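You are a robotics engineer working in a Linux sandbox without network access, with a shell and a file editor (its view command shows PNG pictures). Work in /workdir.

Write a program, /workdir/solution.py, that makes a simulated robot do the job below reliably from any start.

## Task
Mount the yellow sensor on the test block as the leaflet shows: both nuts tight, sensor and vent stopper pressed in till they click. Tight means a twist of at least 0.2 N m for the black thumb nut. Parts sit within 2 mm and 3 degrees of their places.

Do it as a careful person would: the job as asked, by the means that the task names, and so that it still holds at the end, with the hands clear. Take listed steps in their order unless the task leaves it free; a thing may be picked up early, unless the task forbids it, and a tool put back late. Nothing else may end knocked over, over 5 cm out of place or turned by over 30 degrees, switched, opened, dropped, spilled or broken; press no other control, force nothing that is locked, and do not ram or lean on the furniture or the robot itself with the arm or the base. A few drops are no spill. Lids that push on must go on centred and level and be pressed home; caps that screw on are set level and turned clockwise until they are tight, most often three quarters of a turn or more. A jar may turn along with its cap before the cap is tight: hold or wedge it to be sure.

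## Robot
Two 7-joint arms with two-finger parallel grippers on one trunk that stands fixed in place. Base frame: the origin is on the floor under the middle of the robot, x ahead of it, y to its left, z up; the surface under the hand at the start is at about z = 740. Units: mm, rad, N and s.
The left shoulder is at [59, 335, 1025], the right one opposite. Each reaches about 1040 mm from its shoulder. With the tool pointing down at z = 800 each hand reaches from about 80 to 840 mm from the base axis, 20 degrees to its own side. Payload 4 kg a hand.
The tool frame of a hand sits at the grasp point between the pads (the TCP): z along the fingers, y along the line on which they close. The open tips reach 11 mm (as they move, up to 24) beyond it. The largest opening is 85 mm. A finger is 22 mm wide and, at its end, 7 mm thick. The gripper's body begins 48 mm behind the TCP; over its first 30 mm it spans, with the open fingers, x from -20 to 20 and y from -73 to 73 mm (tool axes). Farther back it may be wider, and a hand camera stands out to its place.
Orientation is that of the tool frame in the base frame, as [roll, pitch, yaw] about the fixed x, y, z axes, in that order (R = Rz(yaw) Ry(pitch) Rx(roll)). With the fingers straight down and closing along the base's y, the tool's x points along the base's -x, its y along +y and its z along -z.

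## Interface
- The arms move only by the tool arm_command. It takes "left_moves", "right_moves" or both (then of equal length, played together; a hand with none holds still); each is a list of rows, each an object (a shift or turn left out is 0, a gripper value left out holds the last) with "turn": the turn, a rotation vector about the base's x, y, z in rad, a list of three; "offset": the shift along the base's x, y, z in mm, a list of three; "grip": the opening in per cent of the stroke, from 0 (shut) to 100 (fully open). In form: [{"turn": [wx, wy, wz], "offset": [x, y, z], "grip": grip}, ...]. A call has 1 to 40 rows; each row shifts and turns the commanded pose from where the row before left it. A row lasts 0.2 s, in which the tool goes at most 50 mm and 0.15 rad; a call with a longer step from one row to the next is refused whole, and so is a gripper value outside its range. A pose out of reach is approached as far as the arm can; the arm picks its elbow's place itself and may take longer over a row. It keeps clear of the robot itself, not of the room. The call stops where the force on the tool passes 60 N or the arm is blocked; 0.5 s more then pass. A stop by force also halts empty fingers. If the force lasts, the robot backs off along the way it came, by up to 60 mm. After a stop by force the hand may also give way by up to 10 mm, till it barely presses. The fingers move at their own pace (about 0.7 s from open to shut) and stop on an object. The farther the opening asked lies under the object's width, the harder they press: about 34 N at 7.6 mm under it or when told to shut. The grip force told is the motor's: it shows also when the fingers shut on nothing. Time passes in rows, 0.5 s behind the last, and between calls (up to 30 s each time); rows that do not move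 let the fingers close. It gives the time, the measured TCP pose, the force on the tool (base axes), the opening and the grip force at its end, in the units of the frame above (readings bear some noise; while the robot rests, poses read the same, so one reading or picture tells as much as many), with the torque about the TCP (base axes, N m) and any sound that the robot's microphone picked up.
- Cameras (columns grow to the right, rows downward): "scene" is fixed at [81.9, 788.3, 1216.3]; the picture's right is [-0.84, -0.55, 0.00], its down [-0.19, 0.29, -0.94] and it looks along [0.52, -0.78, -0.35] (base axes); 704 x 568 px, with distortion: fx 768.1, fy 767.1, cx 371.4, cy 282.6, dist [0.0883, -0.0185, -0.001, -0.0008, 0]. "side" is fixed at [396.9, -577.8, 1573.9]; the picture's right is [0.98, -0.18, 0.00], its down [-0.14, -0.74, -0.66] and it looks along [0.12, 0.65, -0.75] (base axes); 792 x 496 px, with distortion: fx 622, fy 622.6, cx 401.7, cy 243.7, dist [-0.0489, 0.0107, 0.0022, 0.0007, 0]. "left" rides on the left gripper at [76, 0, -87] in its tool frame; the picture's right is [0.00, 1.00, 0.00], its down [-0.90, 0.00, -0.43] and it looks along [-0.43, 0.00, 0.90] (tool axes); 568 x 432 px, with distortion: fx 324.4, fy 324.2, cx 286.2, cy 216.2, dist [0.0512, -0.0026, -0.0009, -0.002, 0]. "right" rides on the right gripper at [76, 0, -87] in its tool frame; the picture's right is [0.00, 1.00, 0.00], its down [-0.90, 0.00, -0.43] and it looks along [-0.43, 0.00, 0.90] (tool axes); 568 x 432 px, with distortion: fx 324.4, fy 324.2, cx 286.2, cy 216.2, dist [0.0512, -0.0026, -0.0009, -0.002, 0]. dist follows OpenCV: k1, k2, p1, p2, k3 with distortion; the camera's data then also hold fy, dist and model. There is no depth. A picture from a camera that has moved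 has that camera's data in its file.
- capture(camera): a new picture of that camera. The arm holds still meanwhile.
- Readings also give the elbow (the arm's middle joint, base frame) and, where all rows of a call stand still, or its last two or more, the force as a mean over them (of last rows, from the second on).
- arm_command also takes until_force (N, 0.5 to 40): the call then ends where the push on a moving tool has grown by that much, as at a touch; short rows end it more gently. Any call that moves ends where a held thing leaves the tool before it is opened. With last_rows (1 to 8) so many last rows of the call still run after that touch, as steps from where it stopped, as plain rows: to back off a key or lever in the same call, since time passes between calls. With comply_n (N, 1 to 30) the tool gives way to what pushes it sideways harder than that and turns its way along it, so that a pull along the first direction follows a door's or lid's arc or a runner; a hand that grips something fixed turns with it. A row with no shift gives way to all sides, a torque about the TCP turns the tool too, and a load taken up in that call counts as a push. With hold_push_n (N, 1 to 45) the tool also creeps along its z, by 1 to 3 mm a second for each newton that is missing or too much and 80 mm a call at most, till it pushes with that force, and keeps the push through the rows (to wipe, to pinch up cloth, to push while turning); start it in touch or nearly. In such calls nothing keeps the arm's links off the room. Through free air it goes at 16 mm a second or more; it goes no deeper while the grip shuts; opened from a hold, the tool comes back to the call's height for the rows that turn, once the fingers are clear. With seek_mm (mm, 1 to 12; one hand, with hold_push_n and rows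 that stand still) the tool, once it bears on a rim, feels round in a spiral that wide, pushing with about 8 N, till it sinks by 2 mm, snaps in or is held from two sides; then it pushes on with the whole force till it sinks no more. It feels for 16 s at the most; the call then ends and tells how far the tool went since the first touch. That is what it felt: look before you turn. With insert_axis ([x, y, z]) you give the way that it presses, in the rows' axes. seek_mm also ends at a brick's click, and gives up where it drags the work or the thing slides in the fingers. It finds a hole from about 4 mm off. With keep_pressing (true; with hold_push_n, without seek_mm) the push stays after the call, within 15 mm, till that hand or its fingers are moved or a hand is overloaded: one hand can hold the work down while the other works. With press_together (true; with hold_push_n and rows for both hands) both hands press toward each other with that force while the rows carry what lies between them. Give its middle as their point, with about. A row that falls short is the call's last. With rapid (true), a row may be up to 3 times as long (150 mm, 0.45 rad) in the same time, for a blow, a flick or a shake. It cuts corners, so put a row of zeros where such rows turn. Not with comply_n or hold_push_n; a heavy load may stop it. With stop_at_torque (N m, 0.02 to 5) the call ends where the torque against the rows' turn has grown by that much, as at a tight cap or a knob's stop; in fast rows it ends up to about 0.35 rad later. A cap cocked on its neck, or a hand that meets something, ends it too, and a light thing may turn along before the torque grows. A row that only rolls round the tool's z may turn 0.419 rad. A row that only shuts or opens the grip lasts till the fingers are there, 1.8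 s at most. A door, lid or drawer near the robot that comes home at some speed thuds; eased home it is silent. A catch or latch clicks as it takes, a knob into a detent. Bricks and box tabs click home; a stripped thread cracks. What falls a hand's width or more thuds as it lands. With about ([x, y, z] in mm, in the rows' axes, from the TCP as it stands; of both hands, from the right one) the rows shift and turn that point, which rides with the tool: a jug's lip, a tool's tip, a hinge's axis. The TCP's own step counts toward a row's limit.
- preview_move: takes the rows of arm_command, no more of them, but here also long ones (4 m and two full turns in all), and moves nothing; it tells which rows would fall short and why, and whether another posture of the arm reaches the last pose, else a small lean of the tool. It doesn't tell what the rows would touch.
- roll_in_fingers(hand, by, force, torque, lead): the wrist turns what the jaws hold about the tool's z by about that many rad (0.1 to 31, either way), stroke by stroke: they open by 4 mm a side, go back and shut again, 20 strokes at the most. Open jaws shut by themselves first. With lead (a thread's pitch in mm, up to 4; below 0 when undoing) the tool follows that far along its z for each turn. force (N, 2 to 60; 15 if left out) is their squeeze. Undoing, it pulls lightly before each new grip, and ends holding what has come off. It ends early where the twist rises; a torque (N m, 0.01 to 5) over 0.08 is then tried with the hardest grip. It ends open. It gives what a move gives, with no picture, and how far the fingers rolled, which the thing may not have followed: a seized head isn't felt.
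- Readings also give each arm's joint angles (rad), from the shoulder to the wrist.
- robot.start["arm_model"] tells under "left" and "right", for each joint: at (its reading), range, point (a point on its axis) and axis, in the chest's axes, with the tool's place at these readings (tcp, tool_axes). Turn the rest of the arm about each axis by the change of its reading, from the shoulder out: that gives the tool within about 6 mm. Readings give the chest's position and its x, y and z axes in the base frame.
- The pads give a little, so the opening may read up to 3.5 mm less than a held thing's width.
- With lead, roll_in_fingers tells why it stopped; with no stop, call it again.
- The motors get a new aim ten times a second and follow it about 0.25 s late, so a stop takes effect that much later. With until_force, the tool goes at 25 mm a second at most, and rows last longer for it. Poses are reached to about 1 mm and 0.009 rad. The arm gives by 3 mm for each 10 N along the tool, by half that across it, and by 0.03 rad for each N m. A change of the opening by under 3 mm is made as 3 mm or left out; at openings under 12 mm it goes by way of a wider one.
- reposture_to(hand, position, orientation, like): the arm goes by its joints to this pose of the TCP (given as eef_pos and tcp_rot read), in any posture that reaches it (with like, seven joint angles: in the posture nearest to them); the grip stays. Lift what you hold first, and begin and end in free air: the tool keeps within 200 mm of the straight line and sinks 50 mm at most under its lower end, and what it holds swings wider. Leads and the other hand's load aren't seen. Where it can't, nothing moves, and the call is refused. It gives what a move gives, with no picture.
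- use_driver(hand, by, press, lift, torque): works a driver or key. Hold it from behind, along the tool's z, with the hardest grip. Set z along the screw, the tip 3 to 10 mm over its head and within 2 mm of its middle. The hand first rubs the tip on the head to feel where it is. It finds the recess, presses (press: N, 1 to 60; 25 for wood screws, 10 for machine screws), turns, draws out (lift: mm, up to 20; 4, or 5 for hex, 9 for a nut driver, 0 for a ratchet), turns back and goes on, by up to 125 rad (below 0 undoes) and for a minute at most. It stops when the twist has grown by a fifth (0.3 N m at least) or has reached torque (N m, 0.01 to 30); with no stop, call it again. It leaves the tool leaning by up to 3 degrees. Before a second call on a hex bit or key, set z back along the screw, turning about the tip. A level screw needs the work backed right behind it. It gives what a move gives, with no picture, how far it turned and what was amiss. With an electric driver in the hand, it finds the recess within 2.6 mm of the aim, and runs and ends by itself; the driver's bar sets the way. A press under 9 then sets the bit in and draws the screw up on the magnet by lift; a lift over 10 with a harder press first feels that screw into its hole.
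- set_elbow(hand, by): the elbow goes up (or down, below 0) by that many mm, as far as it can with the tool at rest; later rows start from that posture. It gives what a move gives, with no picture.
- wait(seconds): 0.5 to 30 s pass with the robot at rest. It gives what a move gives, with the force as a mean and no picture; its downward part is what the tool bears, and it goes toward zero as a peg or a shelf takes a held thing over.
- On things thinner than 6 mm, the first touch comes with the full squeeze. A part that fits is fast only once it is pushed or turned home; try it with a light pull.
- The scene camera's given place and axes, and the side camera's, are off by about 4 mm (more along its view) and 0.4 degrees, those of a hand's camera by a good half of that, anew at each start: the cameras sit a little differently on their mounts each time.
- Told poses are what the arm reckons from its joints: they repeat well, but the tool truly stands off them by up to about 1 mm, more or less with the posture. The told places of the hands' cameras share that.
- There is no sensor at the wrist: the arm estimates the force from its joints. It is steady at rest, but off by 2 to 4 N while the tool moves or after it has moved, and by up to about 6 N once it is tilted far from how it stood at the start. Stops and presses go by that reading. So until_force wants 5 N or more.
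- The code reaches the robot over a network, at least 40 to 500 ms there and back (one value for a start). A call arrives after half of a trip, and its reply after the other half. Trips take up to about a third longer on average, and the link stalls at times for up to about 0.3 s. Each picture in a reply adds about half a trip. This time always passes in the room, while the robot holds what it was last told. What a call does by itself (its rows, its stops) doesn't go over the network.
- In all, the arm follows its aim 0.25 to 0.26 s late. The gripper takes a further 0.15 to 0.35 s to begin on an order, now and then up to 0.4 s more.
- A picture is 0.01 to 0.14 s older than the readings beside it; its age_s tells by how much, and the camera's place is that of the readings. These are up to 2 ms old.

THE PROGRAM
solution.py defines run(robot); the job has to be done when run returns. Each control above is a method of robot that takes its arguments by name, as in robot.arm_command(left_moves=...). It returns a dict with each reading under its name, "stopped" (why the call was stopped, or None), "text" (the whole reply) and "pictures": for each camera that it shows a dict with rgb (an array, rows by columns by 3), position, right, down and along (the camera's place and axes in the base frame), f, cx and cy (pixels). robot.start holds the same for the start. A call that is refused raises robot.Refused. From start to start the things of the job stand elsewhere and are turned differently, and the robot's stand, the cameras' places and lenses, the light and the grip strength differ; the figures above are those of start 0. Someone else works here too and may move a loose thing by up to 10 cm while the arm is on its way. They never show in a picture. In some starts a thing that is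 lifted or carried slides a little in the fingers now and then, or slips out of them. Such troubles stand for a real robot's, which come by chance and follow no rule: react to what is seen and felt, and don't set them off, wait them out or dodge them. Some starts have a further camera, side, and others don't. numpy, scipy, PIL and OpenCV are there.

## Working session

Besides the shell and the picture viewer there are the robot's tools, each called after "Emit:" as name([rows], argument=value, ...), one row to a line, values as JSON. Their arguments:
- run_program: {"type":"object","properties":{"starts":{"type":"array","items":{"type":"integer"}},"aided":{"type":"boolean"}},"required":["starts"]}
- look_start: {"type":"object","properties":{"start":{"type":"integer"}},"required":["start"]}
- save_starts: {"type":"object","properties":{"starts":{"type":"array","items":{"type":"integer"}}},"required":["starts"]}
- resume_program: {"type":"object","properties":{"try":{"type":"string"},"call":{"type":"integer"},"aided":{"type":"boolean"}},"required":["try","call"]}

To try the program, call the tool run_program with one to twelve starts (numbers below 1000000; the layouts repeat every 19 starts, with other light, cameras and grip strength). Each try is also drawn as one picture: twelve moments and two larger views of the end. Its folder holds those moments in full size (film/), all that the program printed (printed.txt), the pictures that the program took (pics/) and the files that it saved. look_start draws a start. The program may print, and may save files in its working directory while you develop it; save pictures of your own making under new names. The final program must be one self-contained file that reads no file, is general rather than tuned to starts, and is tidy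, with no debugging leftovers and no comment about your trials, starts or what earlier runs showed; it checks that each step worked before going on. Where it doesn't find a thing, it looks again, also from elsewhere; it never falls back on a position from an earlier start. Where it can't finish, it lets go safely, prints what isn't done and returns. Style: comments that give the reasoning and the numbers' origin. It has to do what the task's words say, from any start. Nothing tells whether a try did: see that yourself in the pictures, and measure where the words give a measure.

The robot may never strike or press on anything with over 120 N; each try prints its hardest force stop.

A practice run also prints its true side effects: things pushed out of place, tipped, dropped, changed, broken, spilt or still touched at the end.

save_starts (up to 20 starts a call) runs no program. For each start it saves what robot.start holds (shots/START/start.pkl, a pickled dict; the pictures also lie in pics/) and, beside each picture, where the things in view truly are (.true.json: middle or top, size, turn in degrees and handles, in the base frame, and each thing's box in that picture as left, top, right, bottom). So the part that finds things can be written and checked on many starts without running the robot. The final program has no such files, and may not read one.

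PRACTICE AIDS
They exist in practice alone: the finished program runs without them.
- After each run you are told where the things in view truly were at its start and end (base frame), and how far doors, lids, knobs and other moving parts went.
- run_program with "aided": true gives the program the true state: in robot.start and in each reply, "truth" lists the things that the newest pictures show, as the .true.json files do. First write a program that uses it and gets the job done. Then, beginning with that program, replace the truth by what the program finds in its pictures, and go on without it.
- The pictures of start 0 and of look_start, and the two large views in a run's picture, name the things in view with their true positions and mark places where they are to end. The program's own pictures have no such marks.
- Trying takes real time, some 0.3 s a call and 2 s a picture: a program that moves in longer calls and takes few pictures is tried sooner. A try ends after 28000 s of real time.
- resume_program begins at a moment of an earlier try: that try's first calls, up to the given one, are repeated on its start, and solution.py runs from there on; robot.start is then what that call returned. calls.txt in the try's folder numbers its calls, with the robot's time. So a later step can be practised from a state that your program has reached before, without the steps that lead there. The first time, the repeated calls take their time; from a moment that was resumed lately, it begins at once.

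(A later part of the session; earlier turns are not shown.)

View /workdir/v/a.png

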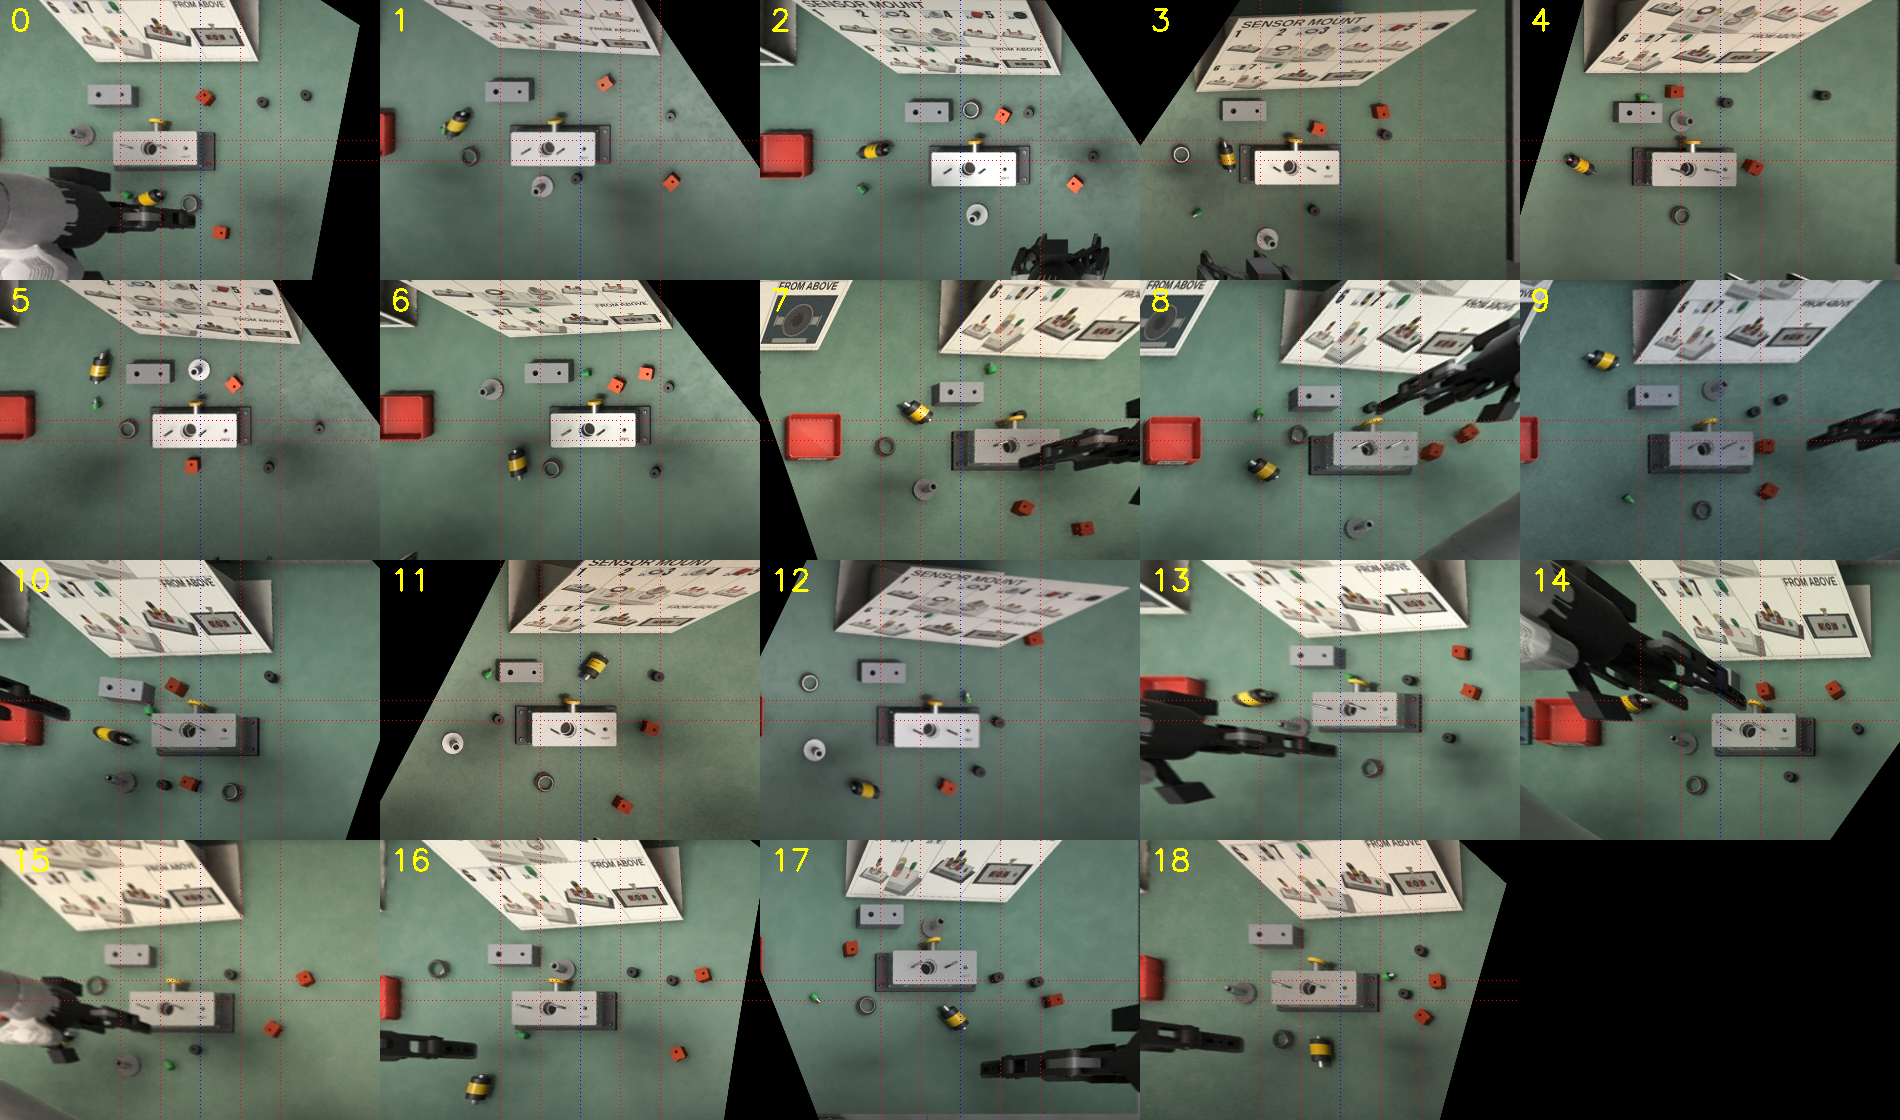

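```bash
cd /workdir
cat > solution.py <<'E'
import numpy as np, pickle
from scipy.spatial.transform import Rotation as Rot
DOWN=np.array([[-1.,0,0],[0,1,0],[0,0,-1]])
def Rz(a): return Rot.from_rotvec([0,0,a]).as_matrix()
def Ry(a): return Rot.from_rotvec([0,a,0]).as_matrix()
def Rx(a): return Rot.from_rotvec([a,0,0]).as_matrix()
LOG=[]
class B:
    def __init__(s,r): s.r=r; s.last=r.start
    def pose(s,h): return np.array(s.last[h+'_eef_pos'],float), Rot.from_euler('xyz',s.last[h+'_tcp_rot']).as_matrix()
    def go(s,h,p,R,grip=None):
        p0,R0=s.pose(h); d=np.array(p)-p0; w=Rot.from_matrix(R@R0.T).as_rotvec()
        n=int(max(1,np.ceil(np.linalg.norm(d)/45),np.ceil(np.linalg.norm(w)/0.14)))
        rows=[{'offset':list(map(float,d/n)),'turn':list(map(float,w/n))} for i in range(n)]
        if grip is not None: rows[0]['grip']=grip
        s.last=s.r.arm_command(**{h+'_moves':rows})
        p1,R1=s.pose(h)
        print('go',h,np.round(p,1),'err',np.round(p1-p,1),np.round(Rot.from_matrix(R1@R.T).as_rotvec(),3),s.last['stopped'], s.last[h+'_joint angles'])
    def snap(s,h,tag):
        r=s.r.capture(camera=h)
        LOG.append(dict(tag=tag,hand=h,pic=r['pictures'][h],read={k:v for k,v in s.last.items() if k not in('pictures','truth')}))
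    def look(s,h,target,dist,R,tag,zmin=835):
        cam=np.array([76,0,-87.]); al=np.array([-0.33,0,0.944])
        while True:
            p=np.array(target)-R@(cam+al*dist)
            if p[2]>=zmin and (p+R@cam)[2]>=zmin+10: break
            dist+=5
        s.go(h,p,R); s.snap(h,tag)
def run(robot):
    b=B(robot)
    s13=abs(robot.start['left_eef_pos'][0]-443.6)<1
    h,o,sg=('left','right',1) if s13 else ('right','left',-1)
    b.go(o,[350,-450*sg,1050],DOWN)
    T={'block':[630,-25,776],'flange':[592,153,755],'ring':[485,-38,745],'sensor':[663,251,756],'stopper':[717,1,749],'stand':[770,90,762]} if s13 else \
      {'clamp':[418,-34,749],'ring':[493,49,745],'nut':[754,-143,748],'clamp2':[766,5,749],'block':[630,80,776]}
    for name,t in T.items():
        for yaw,tilt in ((0,0.0),(0,0.6),(0.7*sg,0.7),(1.5*sg,0.0),(3.1*sg,0.3),(1.5*sg,0.2)):
            if t[0]>700 and tilt<0.25: tilt=0.25
            R=Rz(yaw)@DOWN
            az=yaw if yaw*sg<1 else 0
            R=Rz(az)@Ry(-tilt)@Rz(-az)@R
            b.look(h,t,140,R,name,zmin=835 if name=='block' else 815)
        p,R=b.pose(h); b.go(h,p+[-20,0,60],DOWN)
    # gripper as the other hand sees it
    b.go(h,[450,200*sg,1000],DOWN)
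    for g in (100,70,50,35,20,0):
        b.go(h,[450,200*sg,1000],DOWN,grip=g); b.last=robot.wait(seconds=1); b.snap(h,'fingers')
    pickle.dump(LOG,open('log.pkl','wb'))
E
```

```text
(no output)
```

Emit:
run_program(starts=[13,0], aided=true)

```text
start 13: the program ran to its end; ended at 150 s after 98 calls; force stops 0; side effects: none; picture: runs/003_start13/film.png
truly, at the start (base frame, mm): centring ring middle [485.0, -38.0, 745.0], turned -113.0 degrees; adapter flange middle [592.0, 153.0, 755.0], turned -120.0 degrees; claw clamp middle [683.0, -302.0, 749.0], turned -113.0 degrees; claw clamp middle [784.0, -278.0, 749.0], turned 86.0 degrees; black thumb nut middle [712.0, -143.0, 748.0], turned -58.0 degrees; black thumb nut middle [564.0, -246.0, 748.0], turned 179.0 degrees; yellow sensor middle [663.0, 251.0, 756.0], turned -74.0 degrees; vent stopper middle [717.0, 1.0, 749.0], turned 62.0 degrees; sensor stand middle [770.0, 90.0, 751.0], turned -90.0 degrees
truly, at the end (base frame, mm): centring ring middle [534.0, -4.0, 745.0], turned -110.0 degrees; adapter flange middle [592.0, 153.0, 755.0], turned -120.0 degrees; claw clamp middle [683.0, -302.0, 749.0], turned -113.0 degrees; claw clamp middle [784.0, -278.0, 749.0], turned 86.0 degrees; black thumb nut middle [712.0, -143.0, 748.0], turned -58.0 degrees; black thumb nut middle [564.0, -246.0, 748.0], turned 179.0 degrees; yellow sensor middle [663.0, 251.0, 756.0], turned -74.0 degrees; vent stopper middle [717.0, 1.0, 749.0], turned 62.0 degrees; red scrap tray middle [660.0, 460.0, 754.0], turned -90.0 degrees; silver end plate middle [480.0, -710.0, 755.0], turned -90.0 degrees; sensor stand middle [770.0, 90.0, 751.0], turned -90.0 degrees

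go left [696.    1.  817.9] err [-0.6 -0.2  1.4] [-0.005 -0.001 -0.002] None [0.71, 0.906, 0.171, 1.401, 0.553, 0.396, 2.039]
go left [695.7 -16.9 815.5] err [ 1.  -0.9 -0.7] [ 0.003  0.005 -0.002] None [0.904, 1.211, 0.394, 0.796, 0.367, 1.115, 1.52]
go left [701.5  22.5 816. ] err [-0.5 -0.1  0.8] [-0.001  0.002  0.007] None [0.59, 1.016, 0.229, 0.991, -0.096, 0.925, 1.192]
go left [676.5   1.8 818.3] err [ 0.   0.3 -1.2] [ 0.005 -0.001 -0.002] None [0.826, 1.012, 0.604, 1.133, -0.463, 0.86, -0.234]
go left [701.5  22.5 816. ] err [ 1.1 -0.1 -0.3] [ 0.001  0.003 -0.003] None [0.579, 1.021, 0.211, 0.983, -0.082, 0.929, 1.199]
go left [682.6  22.4 875.7] err [-0.8  0.4  0.5] [-0.    -0.     0.001] None [0.421, 1.133, -0.168, 0.506, 0.152, 1.508, 2.639]
go left [784.9  90.  817.3] err [ 1.  -0.6  1. ] [-0.003 -0.001 -0.   ] None [0.326, 1.168, -0.094, 0.641, 0.19, 1.103, 2.723]
go left [769.1  90.  816.1] err [-0.3  0.1 -0.7] [ 0.001 -0.004  0.004] None [0.447, 0.948, 0.049, 1.311, 0.567, 0.382, 2.232]
go left [765.2  85.9 815.7] err [-0.5  0.1  0.8] [-0.001  0.009 -0.001] None [0.73, 1.171, 0.387, 0.881, 0.382, 0.956, 1.642]
go left [758.3 116.4 815.4] err [ 0.1 -0.1 -0.1] [ 0.001 -0.004  0.005] None [0.389, 1.052, 0.157, 0.909, -0.065, 0.946, 1.34]
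go left [728.9  91.  816.3] err [-0.   0.4  0.7] [-0.002 -0.001 -0.008] None [0.613, 1.005, 0.513, 1.11, -0.438, 0.838, -0.077]
go left [758.3 116.4 815.4] err [0.6 0.2 0.3] [ 0.001 -0.004  0.   ] None [0.389, 1.052, 0.155, 0.908, -0.065, 0.948, 1.346]
go left [738.9 116.6 875.7] err [-0.1 -0.1  0.1] [-0.006 -0.002 -0.004] None [0.283, 1.239, -0.161, 0.265, 0.148, 1.637, 2.82]
go left [ 450  200 1000] err [-0.4  0.1 -0.7] [ 0.004 -0.002  0.002] None [0.147, 0.302, -0.23, 1.665, 0.077, 1.183, 2.744]
go left [ 450  200 1000] err [ 0.2 -0.1  0.2] [0.004 0.    0.001] None [0.147, 0.304, -0.23, 1.66, 0.077, 1.189, 2.744]
go left [ 450  200 1000] err [ 0.2 -0.1  0.2] [0.004 0.    0.001] None [0.147, 0.304, -0.23, 1.66, 0.077, 1.189, 2.744]
go left [ 450  200 1000] err [0.1 0.  0.3] [-0.004 -0.002 -0.   ] None [0.141, 0.298, -0.232, 1.665, 0.07, 1.182, 2.752]
go left [ 450  200 1000] err [0.2 0.  0.2] [-0.008  0.005 -0.001] None [0.138, 0.304, -0.232, 1.658, 0.065, 1.19, 2.758]
go left [ 450  200 1000] err [ 0.2  0.2 -0.6] [0.004 0.    0.001] None [0.147, 0.304, -0.23, 1.662, 0.079, 1.187, 2.744]
go left [ 450  200 1000] err [-0.7 -0.4  0.6] [0.004 0.    0.001] None [0.147, 0.302, -0.232, 1.662, 0.077, 1.189, 2.744]

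start 0: the program ran to its end; ended at 136 s after 85 calls; force stops 0; side effects: none; picture: runs/003_start0/film.png
truly, at the start (base frame, mm): centring ring middle [493.0, 49.0, 745.0], turned -60.0 degrees; adapter flange middle [673.0, 326.0, 755.0], turned -147.0 degrees; claw clamp middle [418.0, -34.0, 749.0], turned -99.0 degrees; claw clamp middle [766.0, 5.0, 749.0], turned -40.0 degrees; black thumb nut middle [754.0, -143.0, 748.0], turned 97.0 degrees; black thumb nut middle [771.0, -255.0, 748.0], turned -82.0 degrees; yellow sensor middle [504.0, 150.0, 756.0], turned -67.0 degrees; vent stopper middle [519.0, 213.0, 749.0], turned -120.0 degrees; sensor stand middle [770.0, 240.0, 751.0], turned -90.0 degrees
truly, at the end (base frame, mm): centring ring middle [493.0, 49.0, 745.0], turned -60.0 degrees; adapter flange middle [673.0, 326.0, 755.0], turned -147.0 degrees; claw clamp middle [418.0, -34.0, 749.0], turned -99.0 degrees; claw clamp middle [766.0, 5.0, 749.0], turned -40.0 degrees; black thumb nut middle [754.0, -143.0, 748.0], turned 97.0 degrees; black thumb nut middle [771.0, -255.0, 748.0], turned -82.0 degrees; yellow sensor middle [504.0, 150.0, 756.0], turned -67.0 degrees; vent stopper middle [519.0, 213.0, 749.0], turned -120.0 degrees; silver end plate middle [480.0, -560.0, 755.0], turned -90.0 degrees
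-0.7  1.5 -1.7] [-0.    -0.004 -0.002] None [0.548, 1.002, -0.073, 1.187, 0.763, 0.559, 1.99]
go right [744.7  22.9 815.5] err [ 0.2 -0.1  0.1] [ 0.003 -0.003  0.001] None [0.756, 1.339, 0.12, 0.454, 0.6, 1.293, 1.553]
go right [750.5 -16.5 816. ] err [ 0.2 -0.7 -0.1] [ 0.003  0.002 -0.   ] None [0.44, 1.161, -0.101, 0.665, 0.225, 1.105, 1.091]
go right [725.5   4.2 818.3] err [-0.5  1.1 -0.8] [-0.005  0.002  0.006] None [0.607, 1.079, 0.222, 0.859, -0.054, 0.955, -0.452]
go right [750.5 -16.5 816. ] err [ 0.3 -0.7  0.5] [-0.002  0.002  0.001] None [0.438, 1.161, -0.112, 0.661, 0.241, 1.108, 1.087]
go right [730.8 -17.2 876.5] err [  3.4  -0.1 -15.1] [ 0.05  -0.055 -0.383] None [0.426, 1.368, -0.284, 0.023, 0.276, 1.679, 2.325]
go right [654.8  80.  835.3] err [ 0.2 -1.1 -0.8] [-0.008 -0.003 -0.006] None [0.583, 1.34, -0.286, 0.173, 0.286, 1.635, 2.506]
go right [621.  80. 836.] err [-0.6  0.4  0.9] [0.005 0.003 0.007] None [0.864, 0.869, 0.099, 1.403, 0.696, 0.545, 1.785]
go right [615.3  92.4 837.4] err [0.9 0.3 0.4] [ 0.001 -0.001 -0.004] None [1.016, 1.182, 0.251, 0.754, 0.489, 1.286, 1.367]
go right [631.8  55.2 835.3] err [-0.4  0.5 -0.2] [-0.002  0.001  0.006] None [0.593, 1.133, 0.007, 0.625, -0.007, 1.386, 1.059]
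go right [589.1  79.1 835.3] err [ 0.4 -0.1 -0.8] [-0.    -0.005 -0.002] None [0.99, 0.925, 0.492, 1.223, -0.25, 0.831, -0.536]
go right [618.9  56.9 839.1] err [-0.7  0.6  0.7] [-0.005 -0.001  0.001] None [0.688, 0.949, 0.056, 1.033, 0.098, 1.004, 0.937]
go right [598.2  57.5 899.8] err [-0.1  0.1  0.8] [ 0.004  0.004 -0.002] None [0.515, 1.019, -0.351, 0.712, 0.295, 1.447, 2.398]
go right [ 450 -200 1000] err [-0.1  0.7  0.1] [-0.006 -0.004 -0.002] None [0.005, 0.321, -0.428, 1.658, 0.148, 1.192, 2.67]
go right [ 450 -200 1000] err [-0.1 -0.9  0. ] [ 0.004  0.002 -0.004] None [-0.005, 0.323, -0.428, 1.658, 0.138, 1.192, 2.684]
go right [ 450 -200 1000] err [-0.1 -0.8  0. ] [ 0.002  0.002 -0.002] None [-0.003, 0.323, -0.428, 1.658, 0.14, 1.192, 2.684]
go right [ 450 -200 1000] err [-0.1  1.1  0.2] [-0.006 -0.004  0.004] None [0.005, 0.323, -0.429, 1.658, 0.148, 1.19, 2.676]
go right [ 450 -200 1000] err [-0.4 -0.2  0.2] [0.004 0.002 0.004] None [-0.005, 0.323, -0.429, 1.658, 0.14, 1.192, 2.688]
go right [ 450 -200 1000] err [0.6 0.2 0.1] [ 0.004  0.001 -0.006] None [-0.002, 0.325, -0.428, 1.655, 0.14, 1.194, 2.679]
go right [ 450 -200 1000] err [-0.3 -0.3  0.1] [-0.005 -0.004  0.004] None [0.002, 0.321, -0.429, 1.66, 0.148, 1.19, 2.679]
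```

```bash
cd /workdir; ls runs/003_start13 runs/003_start0; cat > geo.py <<'E'
import pickle, numpy as np, cv2
def proj(p,X):
    Rm=np.array([p['right'],p['down'],p['along']]); c=(np.asarray(X,float)-np.array(p['position']))@Rm.T
    x=c[...,0]/c[...,2]; y=c[...,1]/c[...,2]; k1,k2,p1,p2,k3=p['dist']; r=x*x+y*y; s=1+k1*r+k2*r*r
    return np.stack([p['f']*(x*s+2*p1*x*y+p2*(r+2*x*x))+p['cx'],p['fy']*(y*s+p1*(r+2*y*y)+2*p2*x*y)+p['cy']],-1)
def crop(p,X,r,size=300,gain=True):
    uv=proj(p,X); d=np.linalg.norm(np.array(X)-p['position']); h=r*p['f']/d
    s=size/(2*h); M=np.array([[s,0,size/2-s*uv[0]],[0,s,size/2-s*uv[1]]])
    im=cv2.warpAffine(p['rgb'][:,:,::-1],M,(size,size),flags=cv2.INTER_CUBIC)
    if gain: im=(255*np.clip(im/max(np.percentile(im,99.5),1),0,1)**0.75).astype(np.uint8)
    return im[::-1,::-1]
E
python3 - <<'E'
from geo import *
A=pickle.load(open('runs/003_start13/log.pkl','rb')); B=pickle.load(open('runs/003_start0/log.pkl','rb'))
rows=[]
for L,tag,X,r in ((A,'flange',[592,153,755],38),(B,'ring',[493,49,745],34),(A,'sensor',[663,251,756],52),(A,'stopper',[717,1,749],24),(B,'clamp',[418,-34,749],32),(B,'clamp2',[766,5,749],32),(B,'nut',[754,-143,748],22)):
    rows.append(np.hstack([crop(e['pic'],X,r,260) for e in L if e['tag']==tag]))
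cv2.imwrite('v/a.png',np.vstack(rows))
ims=[e['pic']['rgb'][::-1,::-1,::-1] for e in A if e['tag']=='block']
cv2.imwrite('v/b.png',np.vstack([np.hstack(ims[:3]),np.hstack(ims[3:])]))
E
```

```text
runs/003_start0:
calls.txt
film
film.png
log.pkl
pics
printed.txt
solution.py

runs/003_start13:
calls.txt
film
film.png
log.pkl
pics
printed.txt
solution.py
```

View /workdir/v/a.png

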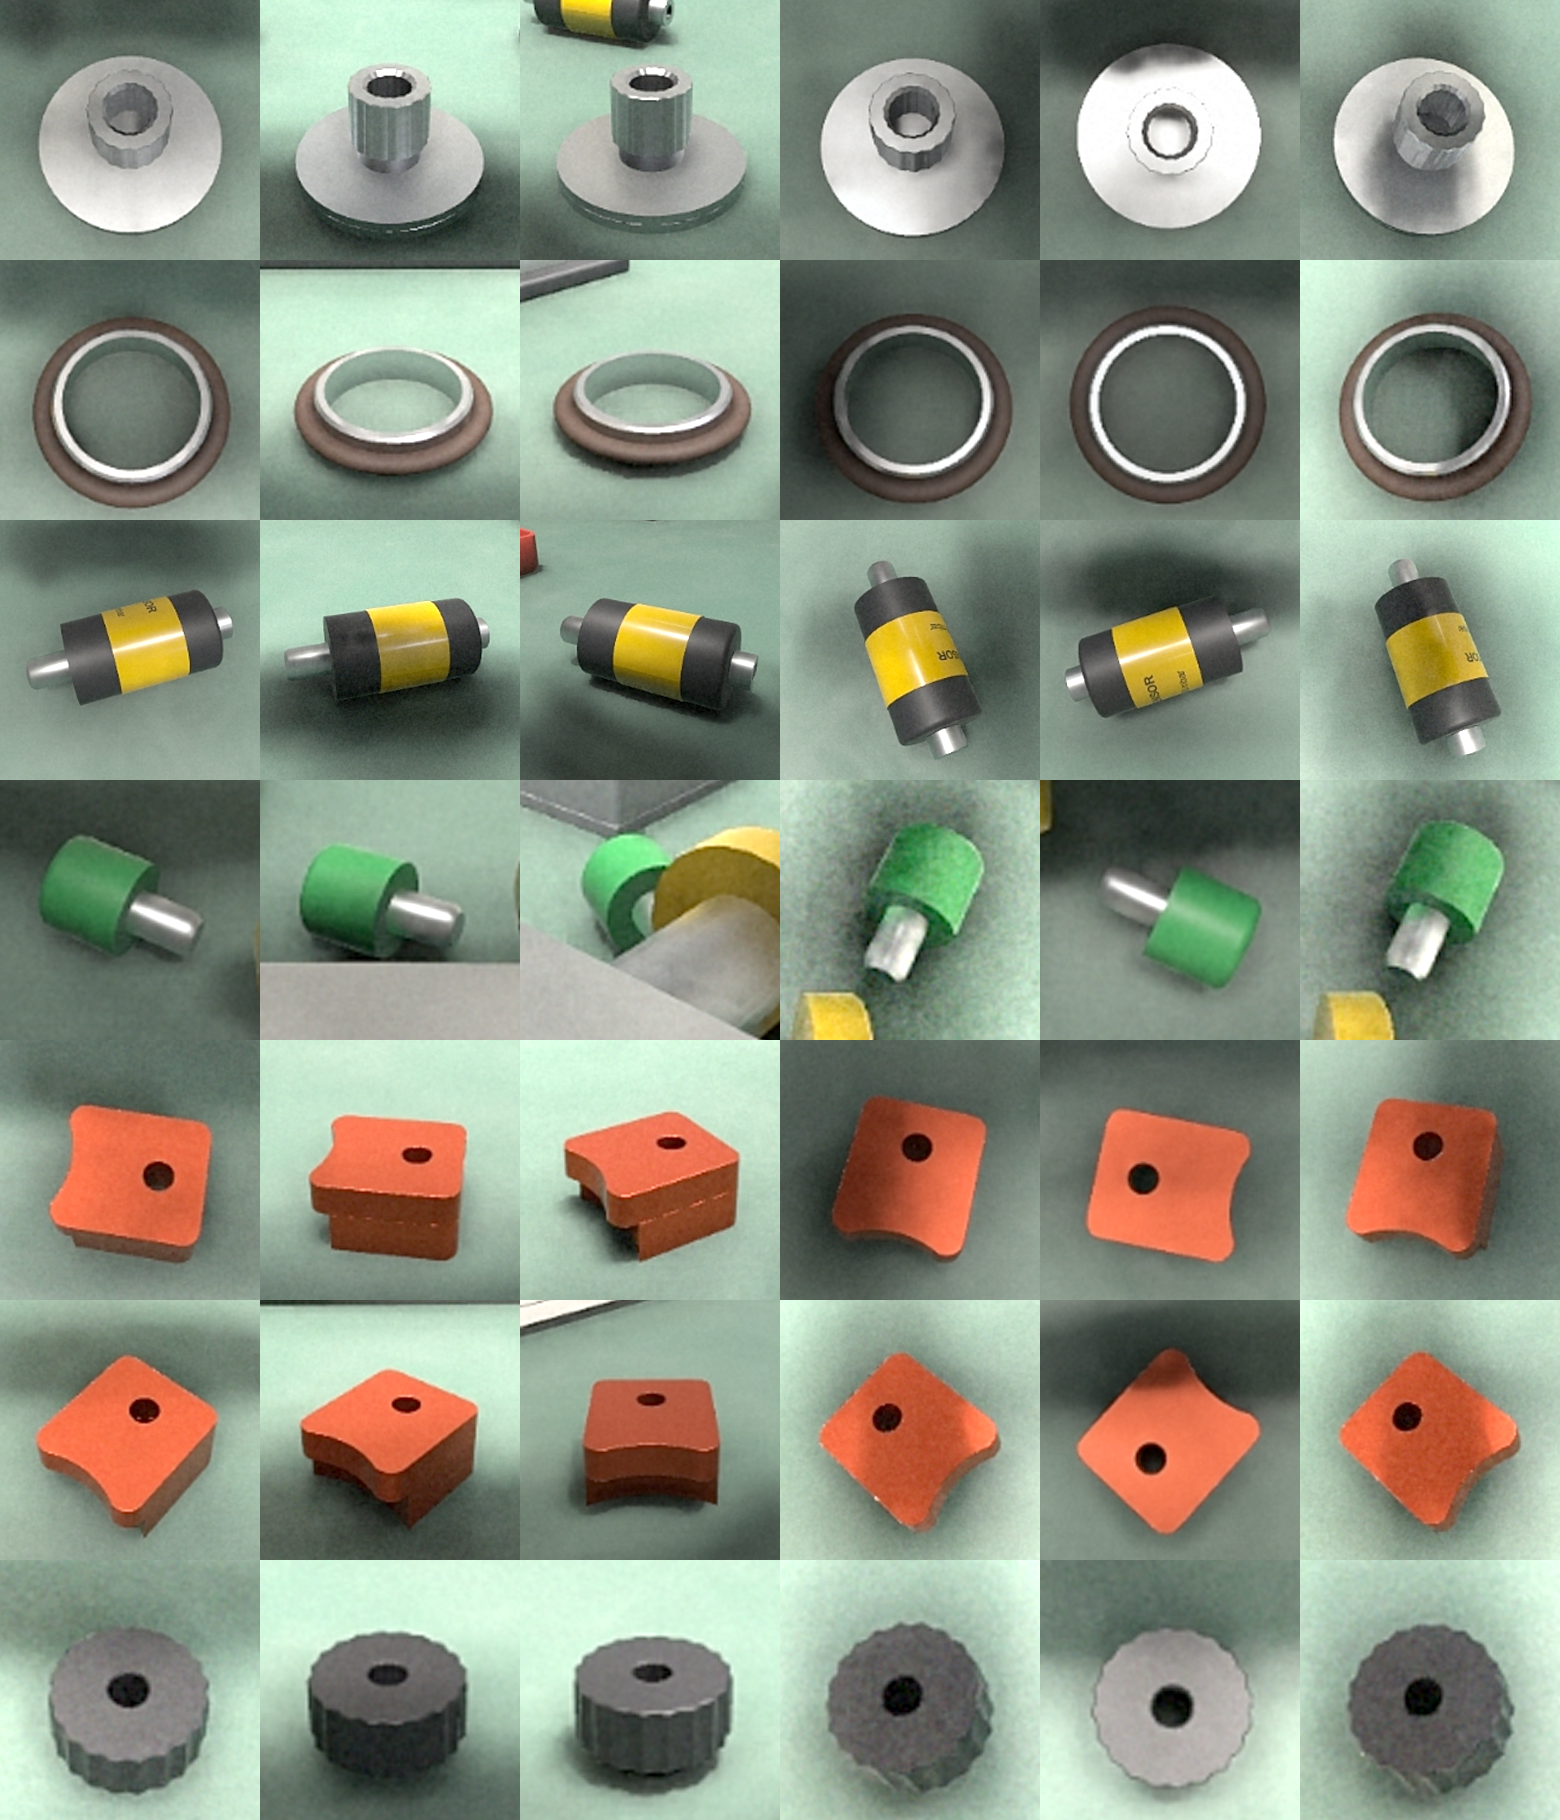

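View /workdir/v/b.png

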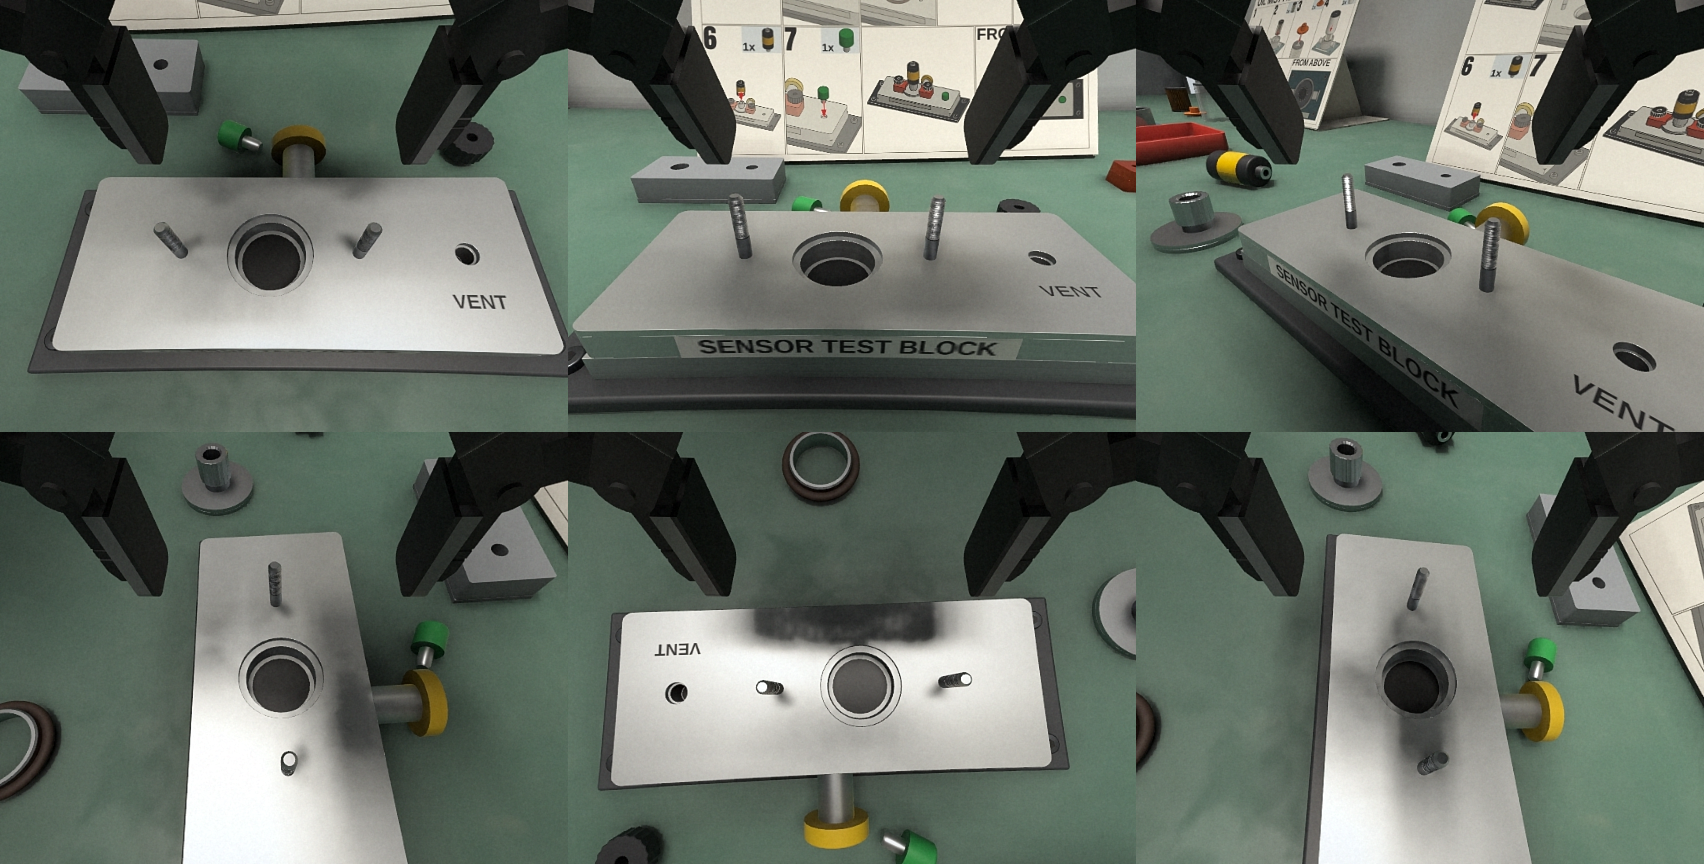

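```bash
cd /workdir; cat > vis0.py <<'E'
import numpy as np, cv2, pickle
from scipy.spatial.transform import Rotation as Rot
from scipy.optimize import least_squares
def rot(v): return Rot.from_rotvec(v).as_matrix()
def pose(R=np.eye(3),p=(0,0,0)):
    T=np.eye(4); T[:3,:3]=R; T[:3,3]=p; return T
def xf(T,P): return P@T[:3,:3].T+T[:3,3]
def inv(T): return np.linalg.inv(T)
def twist(v): return pose(rot(v[3:6]),v[:3])
def unit(v): return v/np.maximum(np.linalg.norm(v,axis=-1,keepdims=True),1e-9)
class View:
    def __init__(s,e):
        p=e['pic']; s.p=p; s.tag=e['tag']; h=e['hand']; r=e['read']
        s.told=pose(np.array([p['right'],p['down'],p['along']]).T,p['position'])
        s.tool=pose(Rot.from_euler('xyz',r[h+'_tcp_rot']).as_matrix(),r[h+'_eef_pos']); s.width=r[h+'_width']
        s.cam=s.told
        im=cv2.GaussianBlur(p['rgb'].astype(np.float32),(0,0),0.7)
        s.im=im
        s.gx=cv2.Sobel(im,-1,1,0,scale=1/8); s.gy=cv2.Sobel(im,-1,0,1,scale=1/8)
    def proj(s,X,cam=None):
        p=s.p; c=xf(inv(s.cam if cam is None else cam),X)
        x=c[...,0]/c[...,2]; y=c[...,1]/c[...,2]; k1,k2,p1,p2,k3=p['dist']; r=x*x+y*y; k=1+k1*r+k2*r*r
        return np.stack([p['f']*(x*k+2*p1*x*y+p2*(r+2*x*x))+p['cx'],p['fy']*(y*k+p1*(r+2*y*y)+2*p2*x*y)+p['cy']],-1)
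def samp(im,uv):
    uv=uv.astype(np.float32); return cv2.remap(im,uv[...,0],uv[...,1],cv2.INTER_LINEAR)
def circle(r,z,c=(0,0),rho=0,n=None,a0=0,a1=2*np.pi):
    n=n or 40; a=a0+(a1-a0)*(np.arange(n)+.5)/n
    return np.c_[c[0]+r*np.cos(a),c[1]+r*np.sin(a),0*a+z,-np.sin(a),np.cos(a),0*a,0*a+rho]
def line(a,b,rho=0,n=12):
    a,b=np.array(a,float),np.array(b,float); t=((np.arange(n)+.5)/n)[:,None]
    return np.c_[a+t*(b-a),np.tile(unit(b-a),(n,1)),np.full(n,rho)]
def rod(r,z0,z1,c=(0,0),n=8): return np.vstack([line((*c,z0),(*c,z1),s*r,n) for s in(1,-1)])
def rect(hx,hy,z,cr,nx=20,ny=40):
    return np.vstack([line((s*hx,-hy+cr,z),(s*hx,hy-cr,z),n=ny) for s in(1,-1)]+[line((-hx+cr,s*hy,z),(hx-cr,s*hy,z),n=nx) for s in(1,-1)])
def cyl(P,r,z0,z1,c=(0,0)):
    return np.maximum(np.hypot(P[...,0]-c[0],P[...,1]-c[1])-r,np.abs(P[...,2]-(z0+z1)/2)-(z1-z0)/2)
def box(P,lo,hi):
    lo,hi=np.array(lo),np.array(hi); return (np.abs(P-(lo+hi)/2)-(hi-lo)/2).max(-1)
def outline(W,T,eye):
    P=xf(T,W[:,:3]); t=W[:,3:6]@T[:3,:3].T
    return P+W[:,6:7]*unit(np.cross(t,eye-P)),t
def fingers(P,w):
    Q=P.copy(); Q[...,1]=np.abs(Q[...,1])
    return np.minimum(box(Q,(-12,w/2-1,-40),(12,w/2+12,26-13*(w/85)**2)),box(Q,(-21,w/2-5,-90),(21,w/2+30,-15)))
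def visible(v,P,T,solid,others=()):
    eye=v.cam[:3,3]; d=unit(eye-P); L=np.linalg.norm(eye-P,axis=1)
    Q=P[:,None]+d[:,None]*np.r_[np.arange(1,20,.7),np.arange(20,100,1.5)][None,:,None]
    ok=solid(xf(inv(T),Q)).min(1)>-0.25
    for T2,s2 in others: ok&=s2(xf(inv(T2),Q)).min(1)>1
    Q=eye-d[:,None]*np.minimum(np.arange(40,160,2.)[None],L[:,None])[...,None]
    ok&=fingers(xf(inv(v.tool),Q),v.width).min(1)>0
    uv=v.proj(P); ok&=(uv[:,0]>5)&(uv[:,0]<562)&(uv[:,1]>5)&(uv[:,1]<426)&(xf(inv(v.cam),P)[:,2]>30)&(np.hypot(*(xf(inv(v.cam),P)[:,:2]/xf(inv(v.cam),P)[:,2:]).T)<1.3)
    return ok
def measure(v,P,t,reach):
    uv=v.proj(P); d=unit(v.proj(P+0.1*t)-uv); n=np.c_[-d[:,1],d[:,0]]
    s=np.arange(-reach,reach+.01,.25); g=0
    for k in(-1,0,1):
        q=uv[:,None]+n[:,None]*s[None,:,None]+d[:,None]*k
        g=g+samp(v.gx,q)*n[:,None,:1]+samp(v.gy,q)*n[:,None,1:]
    g=np.linalg.norm(g,axis=2)/3/np.sqrt(3)
    g=cv2.GaussianBlur(g,(7,1),1.5)
    peak=np.zeros(g.shape,bool); peak[:,1:-1]=(g[:,1:-1]>=g[:,:-2])&(g[:,1:-1]>g[:,2:])
    sc=g*peak*np.exp(-.5*(s/(0.6*reach))**2); k=np.clip(sc.argmax(1),1,len(s)-2); i=np.arange(len(k))
    a,b,c=g[i,k-1],g[i,k],g[i,k+1]
    off=s[k]+.25*np.clip(.5*(a-c)/np.minimum(a-2*b+c,-1e-6),-1,1)
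    st=b*(sc.max(1)>0)
    return uv+n*off[:,None],n,st*st/(st*st+9)
def bundle(views,model,x0,sig,reaches=(8,5,3,2,2),verbose=True):
    """model(x,k)->(cam correction twist, [(W,T,solid)...]) for view k"""
    x=np.array(x0,float); sig=np.array(sig,float)
    for reach in reaches:
        obs=[]
        for k,v in enumerate(views):
            C,items=model(x,k); v.cam=v.told@C
            for j,(W,T,solid) in enumerate(items):
                P,t=outline(W,T,v.cam[:3,3]); ok=visible(v,P,T,solid,[(a[1],a[2]) for i,a in enumerate(items) if i!=j])
                if ok.sum(): obs.append((k,j,ok,*measure(v,P[ok],t[ok],reach)))
        def res(z,split=False):
            xx=x0+z*sig; out=[]; M={}
            for k,j,ok,q,n,w in obs:
                if k not in M: M[k]=model(xx,k)
                C,items=M[k]; v=views[k]; cam=v.told@C; W,T,_=items[j]
                P,_=outline(W[ok],T,cam[:3,3]); out.append(((v.proj(P,cam)-q)*n).sum(1))
            return out if split else np.concatenate(out)
        w0=np.concatenate([o[5] for o in obs]); z=(x-x0)/sig
        for it in range(3):
            r=res(z); J=np.array([(res(z+1e-3*e)-r)/1e-3 for e in np.eye(len(z))]).T
            for it2 in range(4):
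                dz=np.zeros(len(z)) if it2==0 else dz
                rr=r+J@dz; w=w0/(1+(rr/max(0.5,reach/5))**2)
                dz=-np.linalg.solve(J.T@(J*w[:,None])+np.eye(len(z)),J.T@(w*r)+z)
            z=z+dz
        x=x0+z*sig
    if verbose: print('median res',[round(float(np.median(np.abs(r))),2) for r in res(z,True)])
    return x
def draw(v,items,X,r,size=400):
    uv=v.proj(np.array(X,float)); h=r*v.p['f']/np.linalg.norm(X-v.cam[:3,3]); s=size/(2*h)
    im=cv2.warpAffine(v.p['rgb'][:,:,::-1],np.array([[s,0,size/2-s*uv[0]],[0,s,size/2-s*uv[1]]]),(size,size),flags=cv2.INTER_CUBIC)
    im=(255*np.clip(im/max(np.percentile(im,99.5),1),0,1)**0.75).astype(np.uint8)
    for j,(W,T,solid) in enumerate(items):
        P,t=outline(W,T,v.cam[:3,3]); ok=visible(v,P,T,solid)
        for q in (v.proj(P[ok])-uv)*s+size/2: cv2.circle(im,tuple((q*16).astype(int)),20,(255,0,255),-1,cv2.LINE_AA,4)
    return im[::-1,::-1]
E
cat > cal1.py <<'E'
from vis0 import *
A=[View(e) for e in pickle.load(open('runs/003_start13/log.pkl','rb'))]
V=[v for v in A if v.tag in('block','stopper')]
names='x y z yaw hx hy port_y port_r stud_d stud_h stud_r vent_y vent_r'.split()
d0=[630,-40,774,0,42,105,15,20.5,47,30,3,-80,5.5]; ds=[5,5,5,.02,3,3,3,2,3,5,1,3,1]
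def shape(d):
    hx,hy,py,pr,sd,sh,sr,vy,vr=d[4:13]
    W=np.vstack([rect(hx,hy,0,7),circle(pr,0,(0,py)),circle(vr,0,(0,vy),n=24)]+[rod(sr,3,sh-3,(0,py+s*sd)) for s in(1,-1)]+[circle(sr,sh,(0,py+s*sd),n=12) for s in(1,-1)])
    return W,pose(rot([0,0,d[3]]),d[:3]),lambda P: np.minimum.reduce([box(P,(-hx,-hy,-30),(hx,hy,0))]+[cyl(P,sr,0,sh,(0,py+s*sd)) for s in(1,-1)])
def model(x,k):
    v=V[k]; sh=x[19+3*k:22+3*k]
    return pose(p=v.told[:3,:3].T@sh)@twist(x[:6]),[shape(x[6:19])]
x=bundle(V,model,np.r_[np.zeros(6),d0,np.zeros(3*len(V))],np.r_[[3]*3,[.005]*3,ds,[.05]*(3*len(V))],reaches=(14,10,8,5,3,2,2))
print(x[:6].round(4)); print(dict(zip(names,x[6:19].round(2).tolist()))); print(x[19:].reshape(-1,3).round(2).T)
np.save('cal13.npy',x[:6])
cv2.imwrite('v/a.png',np.hstack([draw(V[k],model(x,k)[1],np.array([630,-50,780.]),75,600) for k in(0,1,4)]))
E
time python3 cal1.py
```

```text
median res [0.26, 0.28, 0.31, 0.3, 0.3, 0.39, 0.18, 0.2, 0.43, 0.39, 0.22, 0.22]
[-3.152e-01  1.110e-02  1.629e+00 -1.100e-03  2.200e-03 -2.000e-03]
{'x': 630.91, 'y': -34.54, 'z': 774.56, 'yaw': 0.0, 'hx': 41.93, 'hy': 104.82, 'port_y': 11.91, 'port_r': 18.02, 'stud_d': 45.05, 'stud_h': 28.78, 'stud_r': 2.93, 'vent_y': -80.64, 'vent_r': 1.77}
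[[-0.04  0.03 -0.   -0.01 -0.05  0.09 -0.03 -0.01 -0.03  0.04  0.    0.01]
 [ 0.01  0.01 -0.02  0.   -0.05  0.   -0.    0.03  0.    0.02 -0.01  0.  ]
 [-0.04  0.05 -0.03  0.02  0.01  0.02 -0.01  0.01 -0.02  0.   -0.   -0.  ]]
real	0m15.344s
user	0m15.231s
sys	0m0.900s
```

View /workdir/v/a.png

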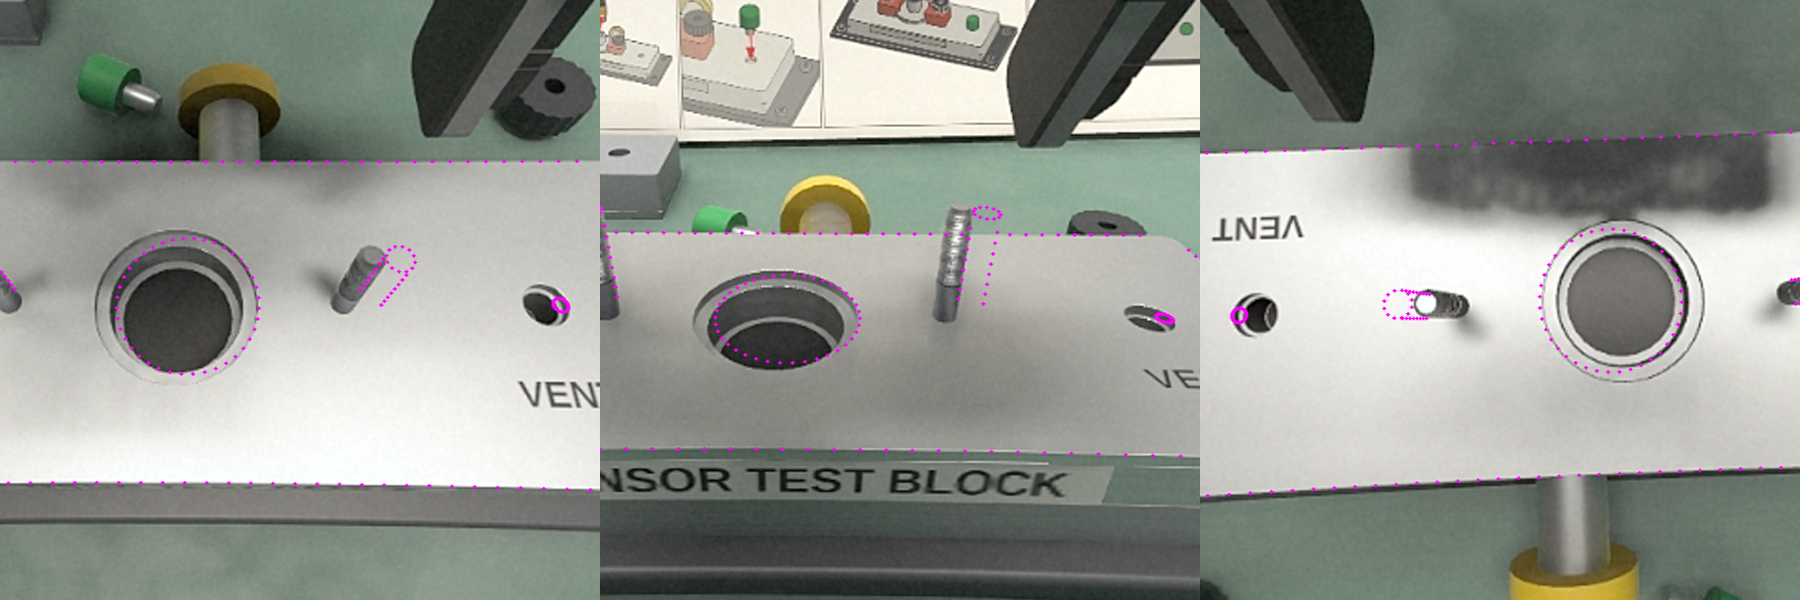

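```bash
cd /workdir; sed -i 's/^d0=.*/d0=[631,-34.6,774.6,0,42,105,15,21,41,29,3,-77,5.5]; ds=[5,5,5,.02,3,3,1,1,3,5,.5,3,.5]/; s/reaches=(14,10,8,5,3,2,2)/reaches=(6,5,3,2,2)/; s/\[.05\]/[.3]/; s/np.r_\[np.zeros(6),d0/np.r_[np.load("cal13.npy"),d0/' cal1.py; time python3 cal1.py
cat > cal2.py <<'E'
from vis0 import *
V=[View(e) for e in pickle.load(open('runs/003_start0/log.pkl','rb')) if e['tag']in('block','clamp2','ring')]
def shape(d):
    hx,hy,py,sd,sh,sr,vy,vr=42,105,15,41,29,3,-77,5.5
    W=np.vstack([rect(hx,hy,0,7)])
    return W,pose(rot([0,0,d[3]]),d[:3]),lambda P: box(P,(-hx,-hy,-30),(hx,hy,0))
def model(x,k):
    v=V[k]; sh=x[10+3*k:13+3*k]
    return pose(p=v.told[:3,:3].T@sh)@twist(x[:6]),[shape(x[6:10])]
x=bundle(V,model,np.r_[np.zeros(6),630,115,774,0,np.zeros(3*len(V))],np.r_[[3]*3,[.005]*3,5,5,5,.02,[.3]*(3*len(V))],reaches=(14,10,8,5,3,2,2))
print(x[:10].round(4)); print(x[10:].reshape(-1,3).round(2).T); np.save('cal0.npy',x[:6])
E
python3 cal2.py
```

```text
median res [0.12, 0.17, 0.12, 0.13, 0.13, 0.11, 0.09, 0.2, 0.25, 0.11, 0.21, 0.16]
[-4.3100e-01  3.2650e-01  1.2663e+00 -2.0000e-04  2.9000e-03 -2.3000e-03]
{'x': 630.84, 'y': -34.54, 'z': 774.77, 'yaw': 0.0, 'hx': 41.93, 'hy': 104.94, 'port_y': 14.9, 'port_r': 20.76, 'stud_d': 42.02, 'stud_h': 29.04, 'stud_r': 2.96, 'vent_y': -77.04, 'vent_r': 5.36}
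[[-0.12  0.08  0.05 -0.1  -0.11  0.25 -0.13 -0.09  0.01  0.07  0.1  -0.01]
 [ 0.03  0.06 -0.09  0.05 -0.14  0.03 -0.02  0.   -0.04  0.21 -0.12  0.04]
 [-0.23  0.1  -0.08  0.09  0.02  0.09 -0.03  0.13 -0.12 -0.    0.11 -0.08]]
median res [0.12, 0.15, 0.09, 0.04, 0.07, 0.04, 0.13, 0.06, 0.14, 0.1, 0.08, 0.06, 0.09, 0.11, 0.08]
[-2.401000e-01  3.370300e+00  8.487000e-01 -1.700000e-03  2.100000e-03
  2.100000e-03  6.291728e+02  1.151663e+02  7.744753e+02  2.400000e-03]
[[ 0.02  0.05  0.02  0.05  0.    0.04  0.    0.   -0.14  0.18  0.15  0.21
  -0.18 -0.04 -0.11 -0.04 -0.17 -0.03]
 [-0.15  0.29 -0.02  0.    0.    0.09  0.    0.   -0.02 -0.03 -0.02  0.
  -0.03 -0.05 -0.03 -0.15  0.25 -0.13]
 [ 0.07 -0.05  0.04  0.03  0.   -0.03  0.    0.   -0.   -0.06 -0.1  -0.09
   0.12 -0.07  0.01  0.   -0.07  0.19]]
real	0m10.477s
user	0m10.399s
sys	0m0.704s
```

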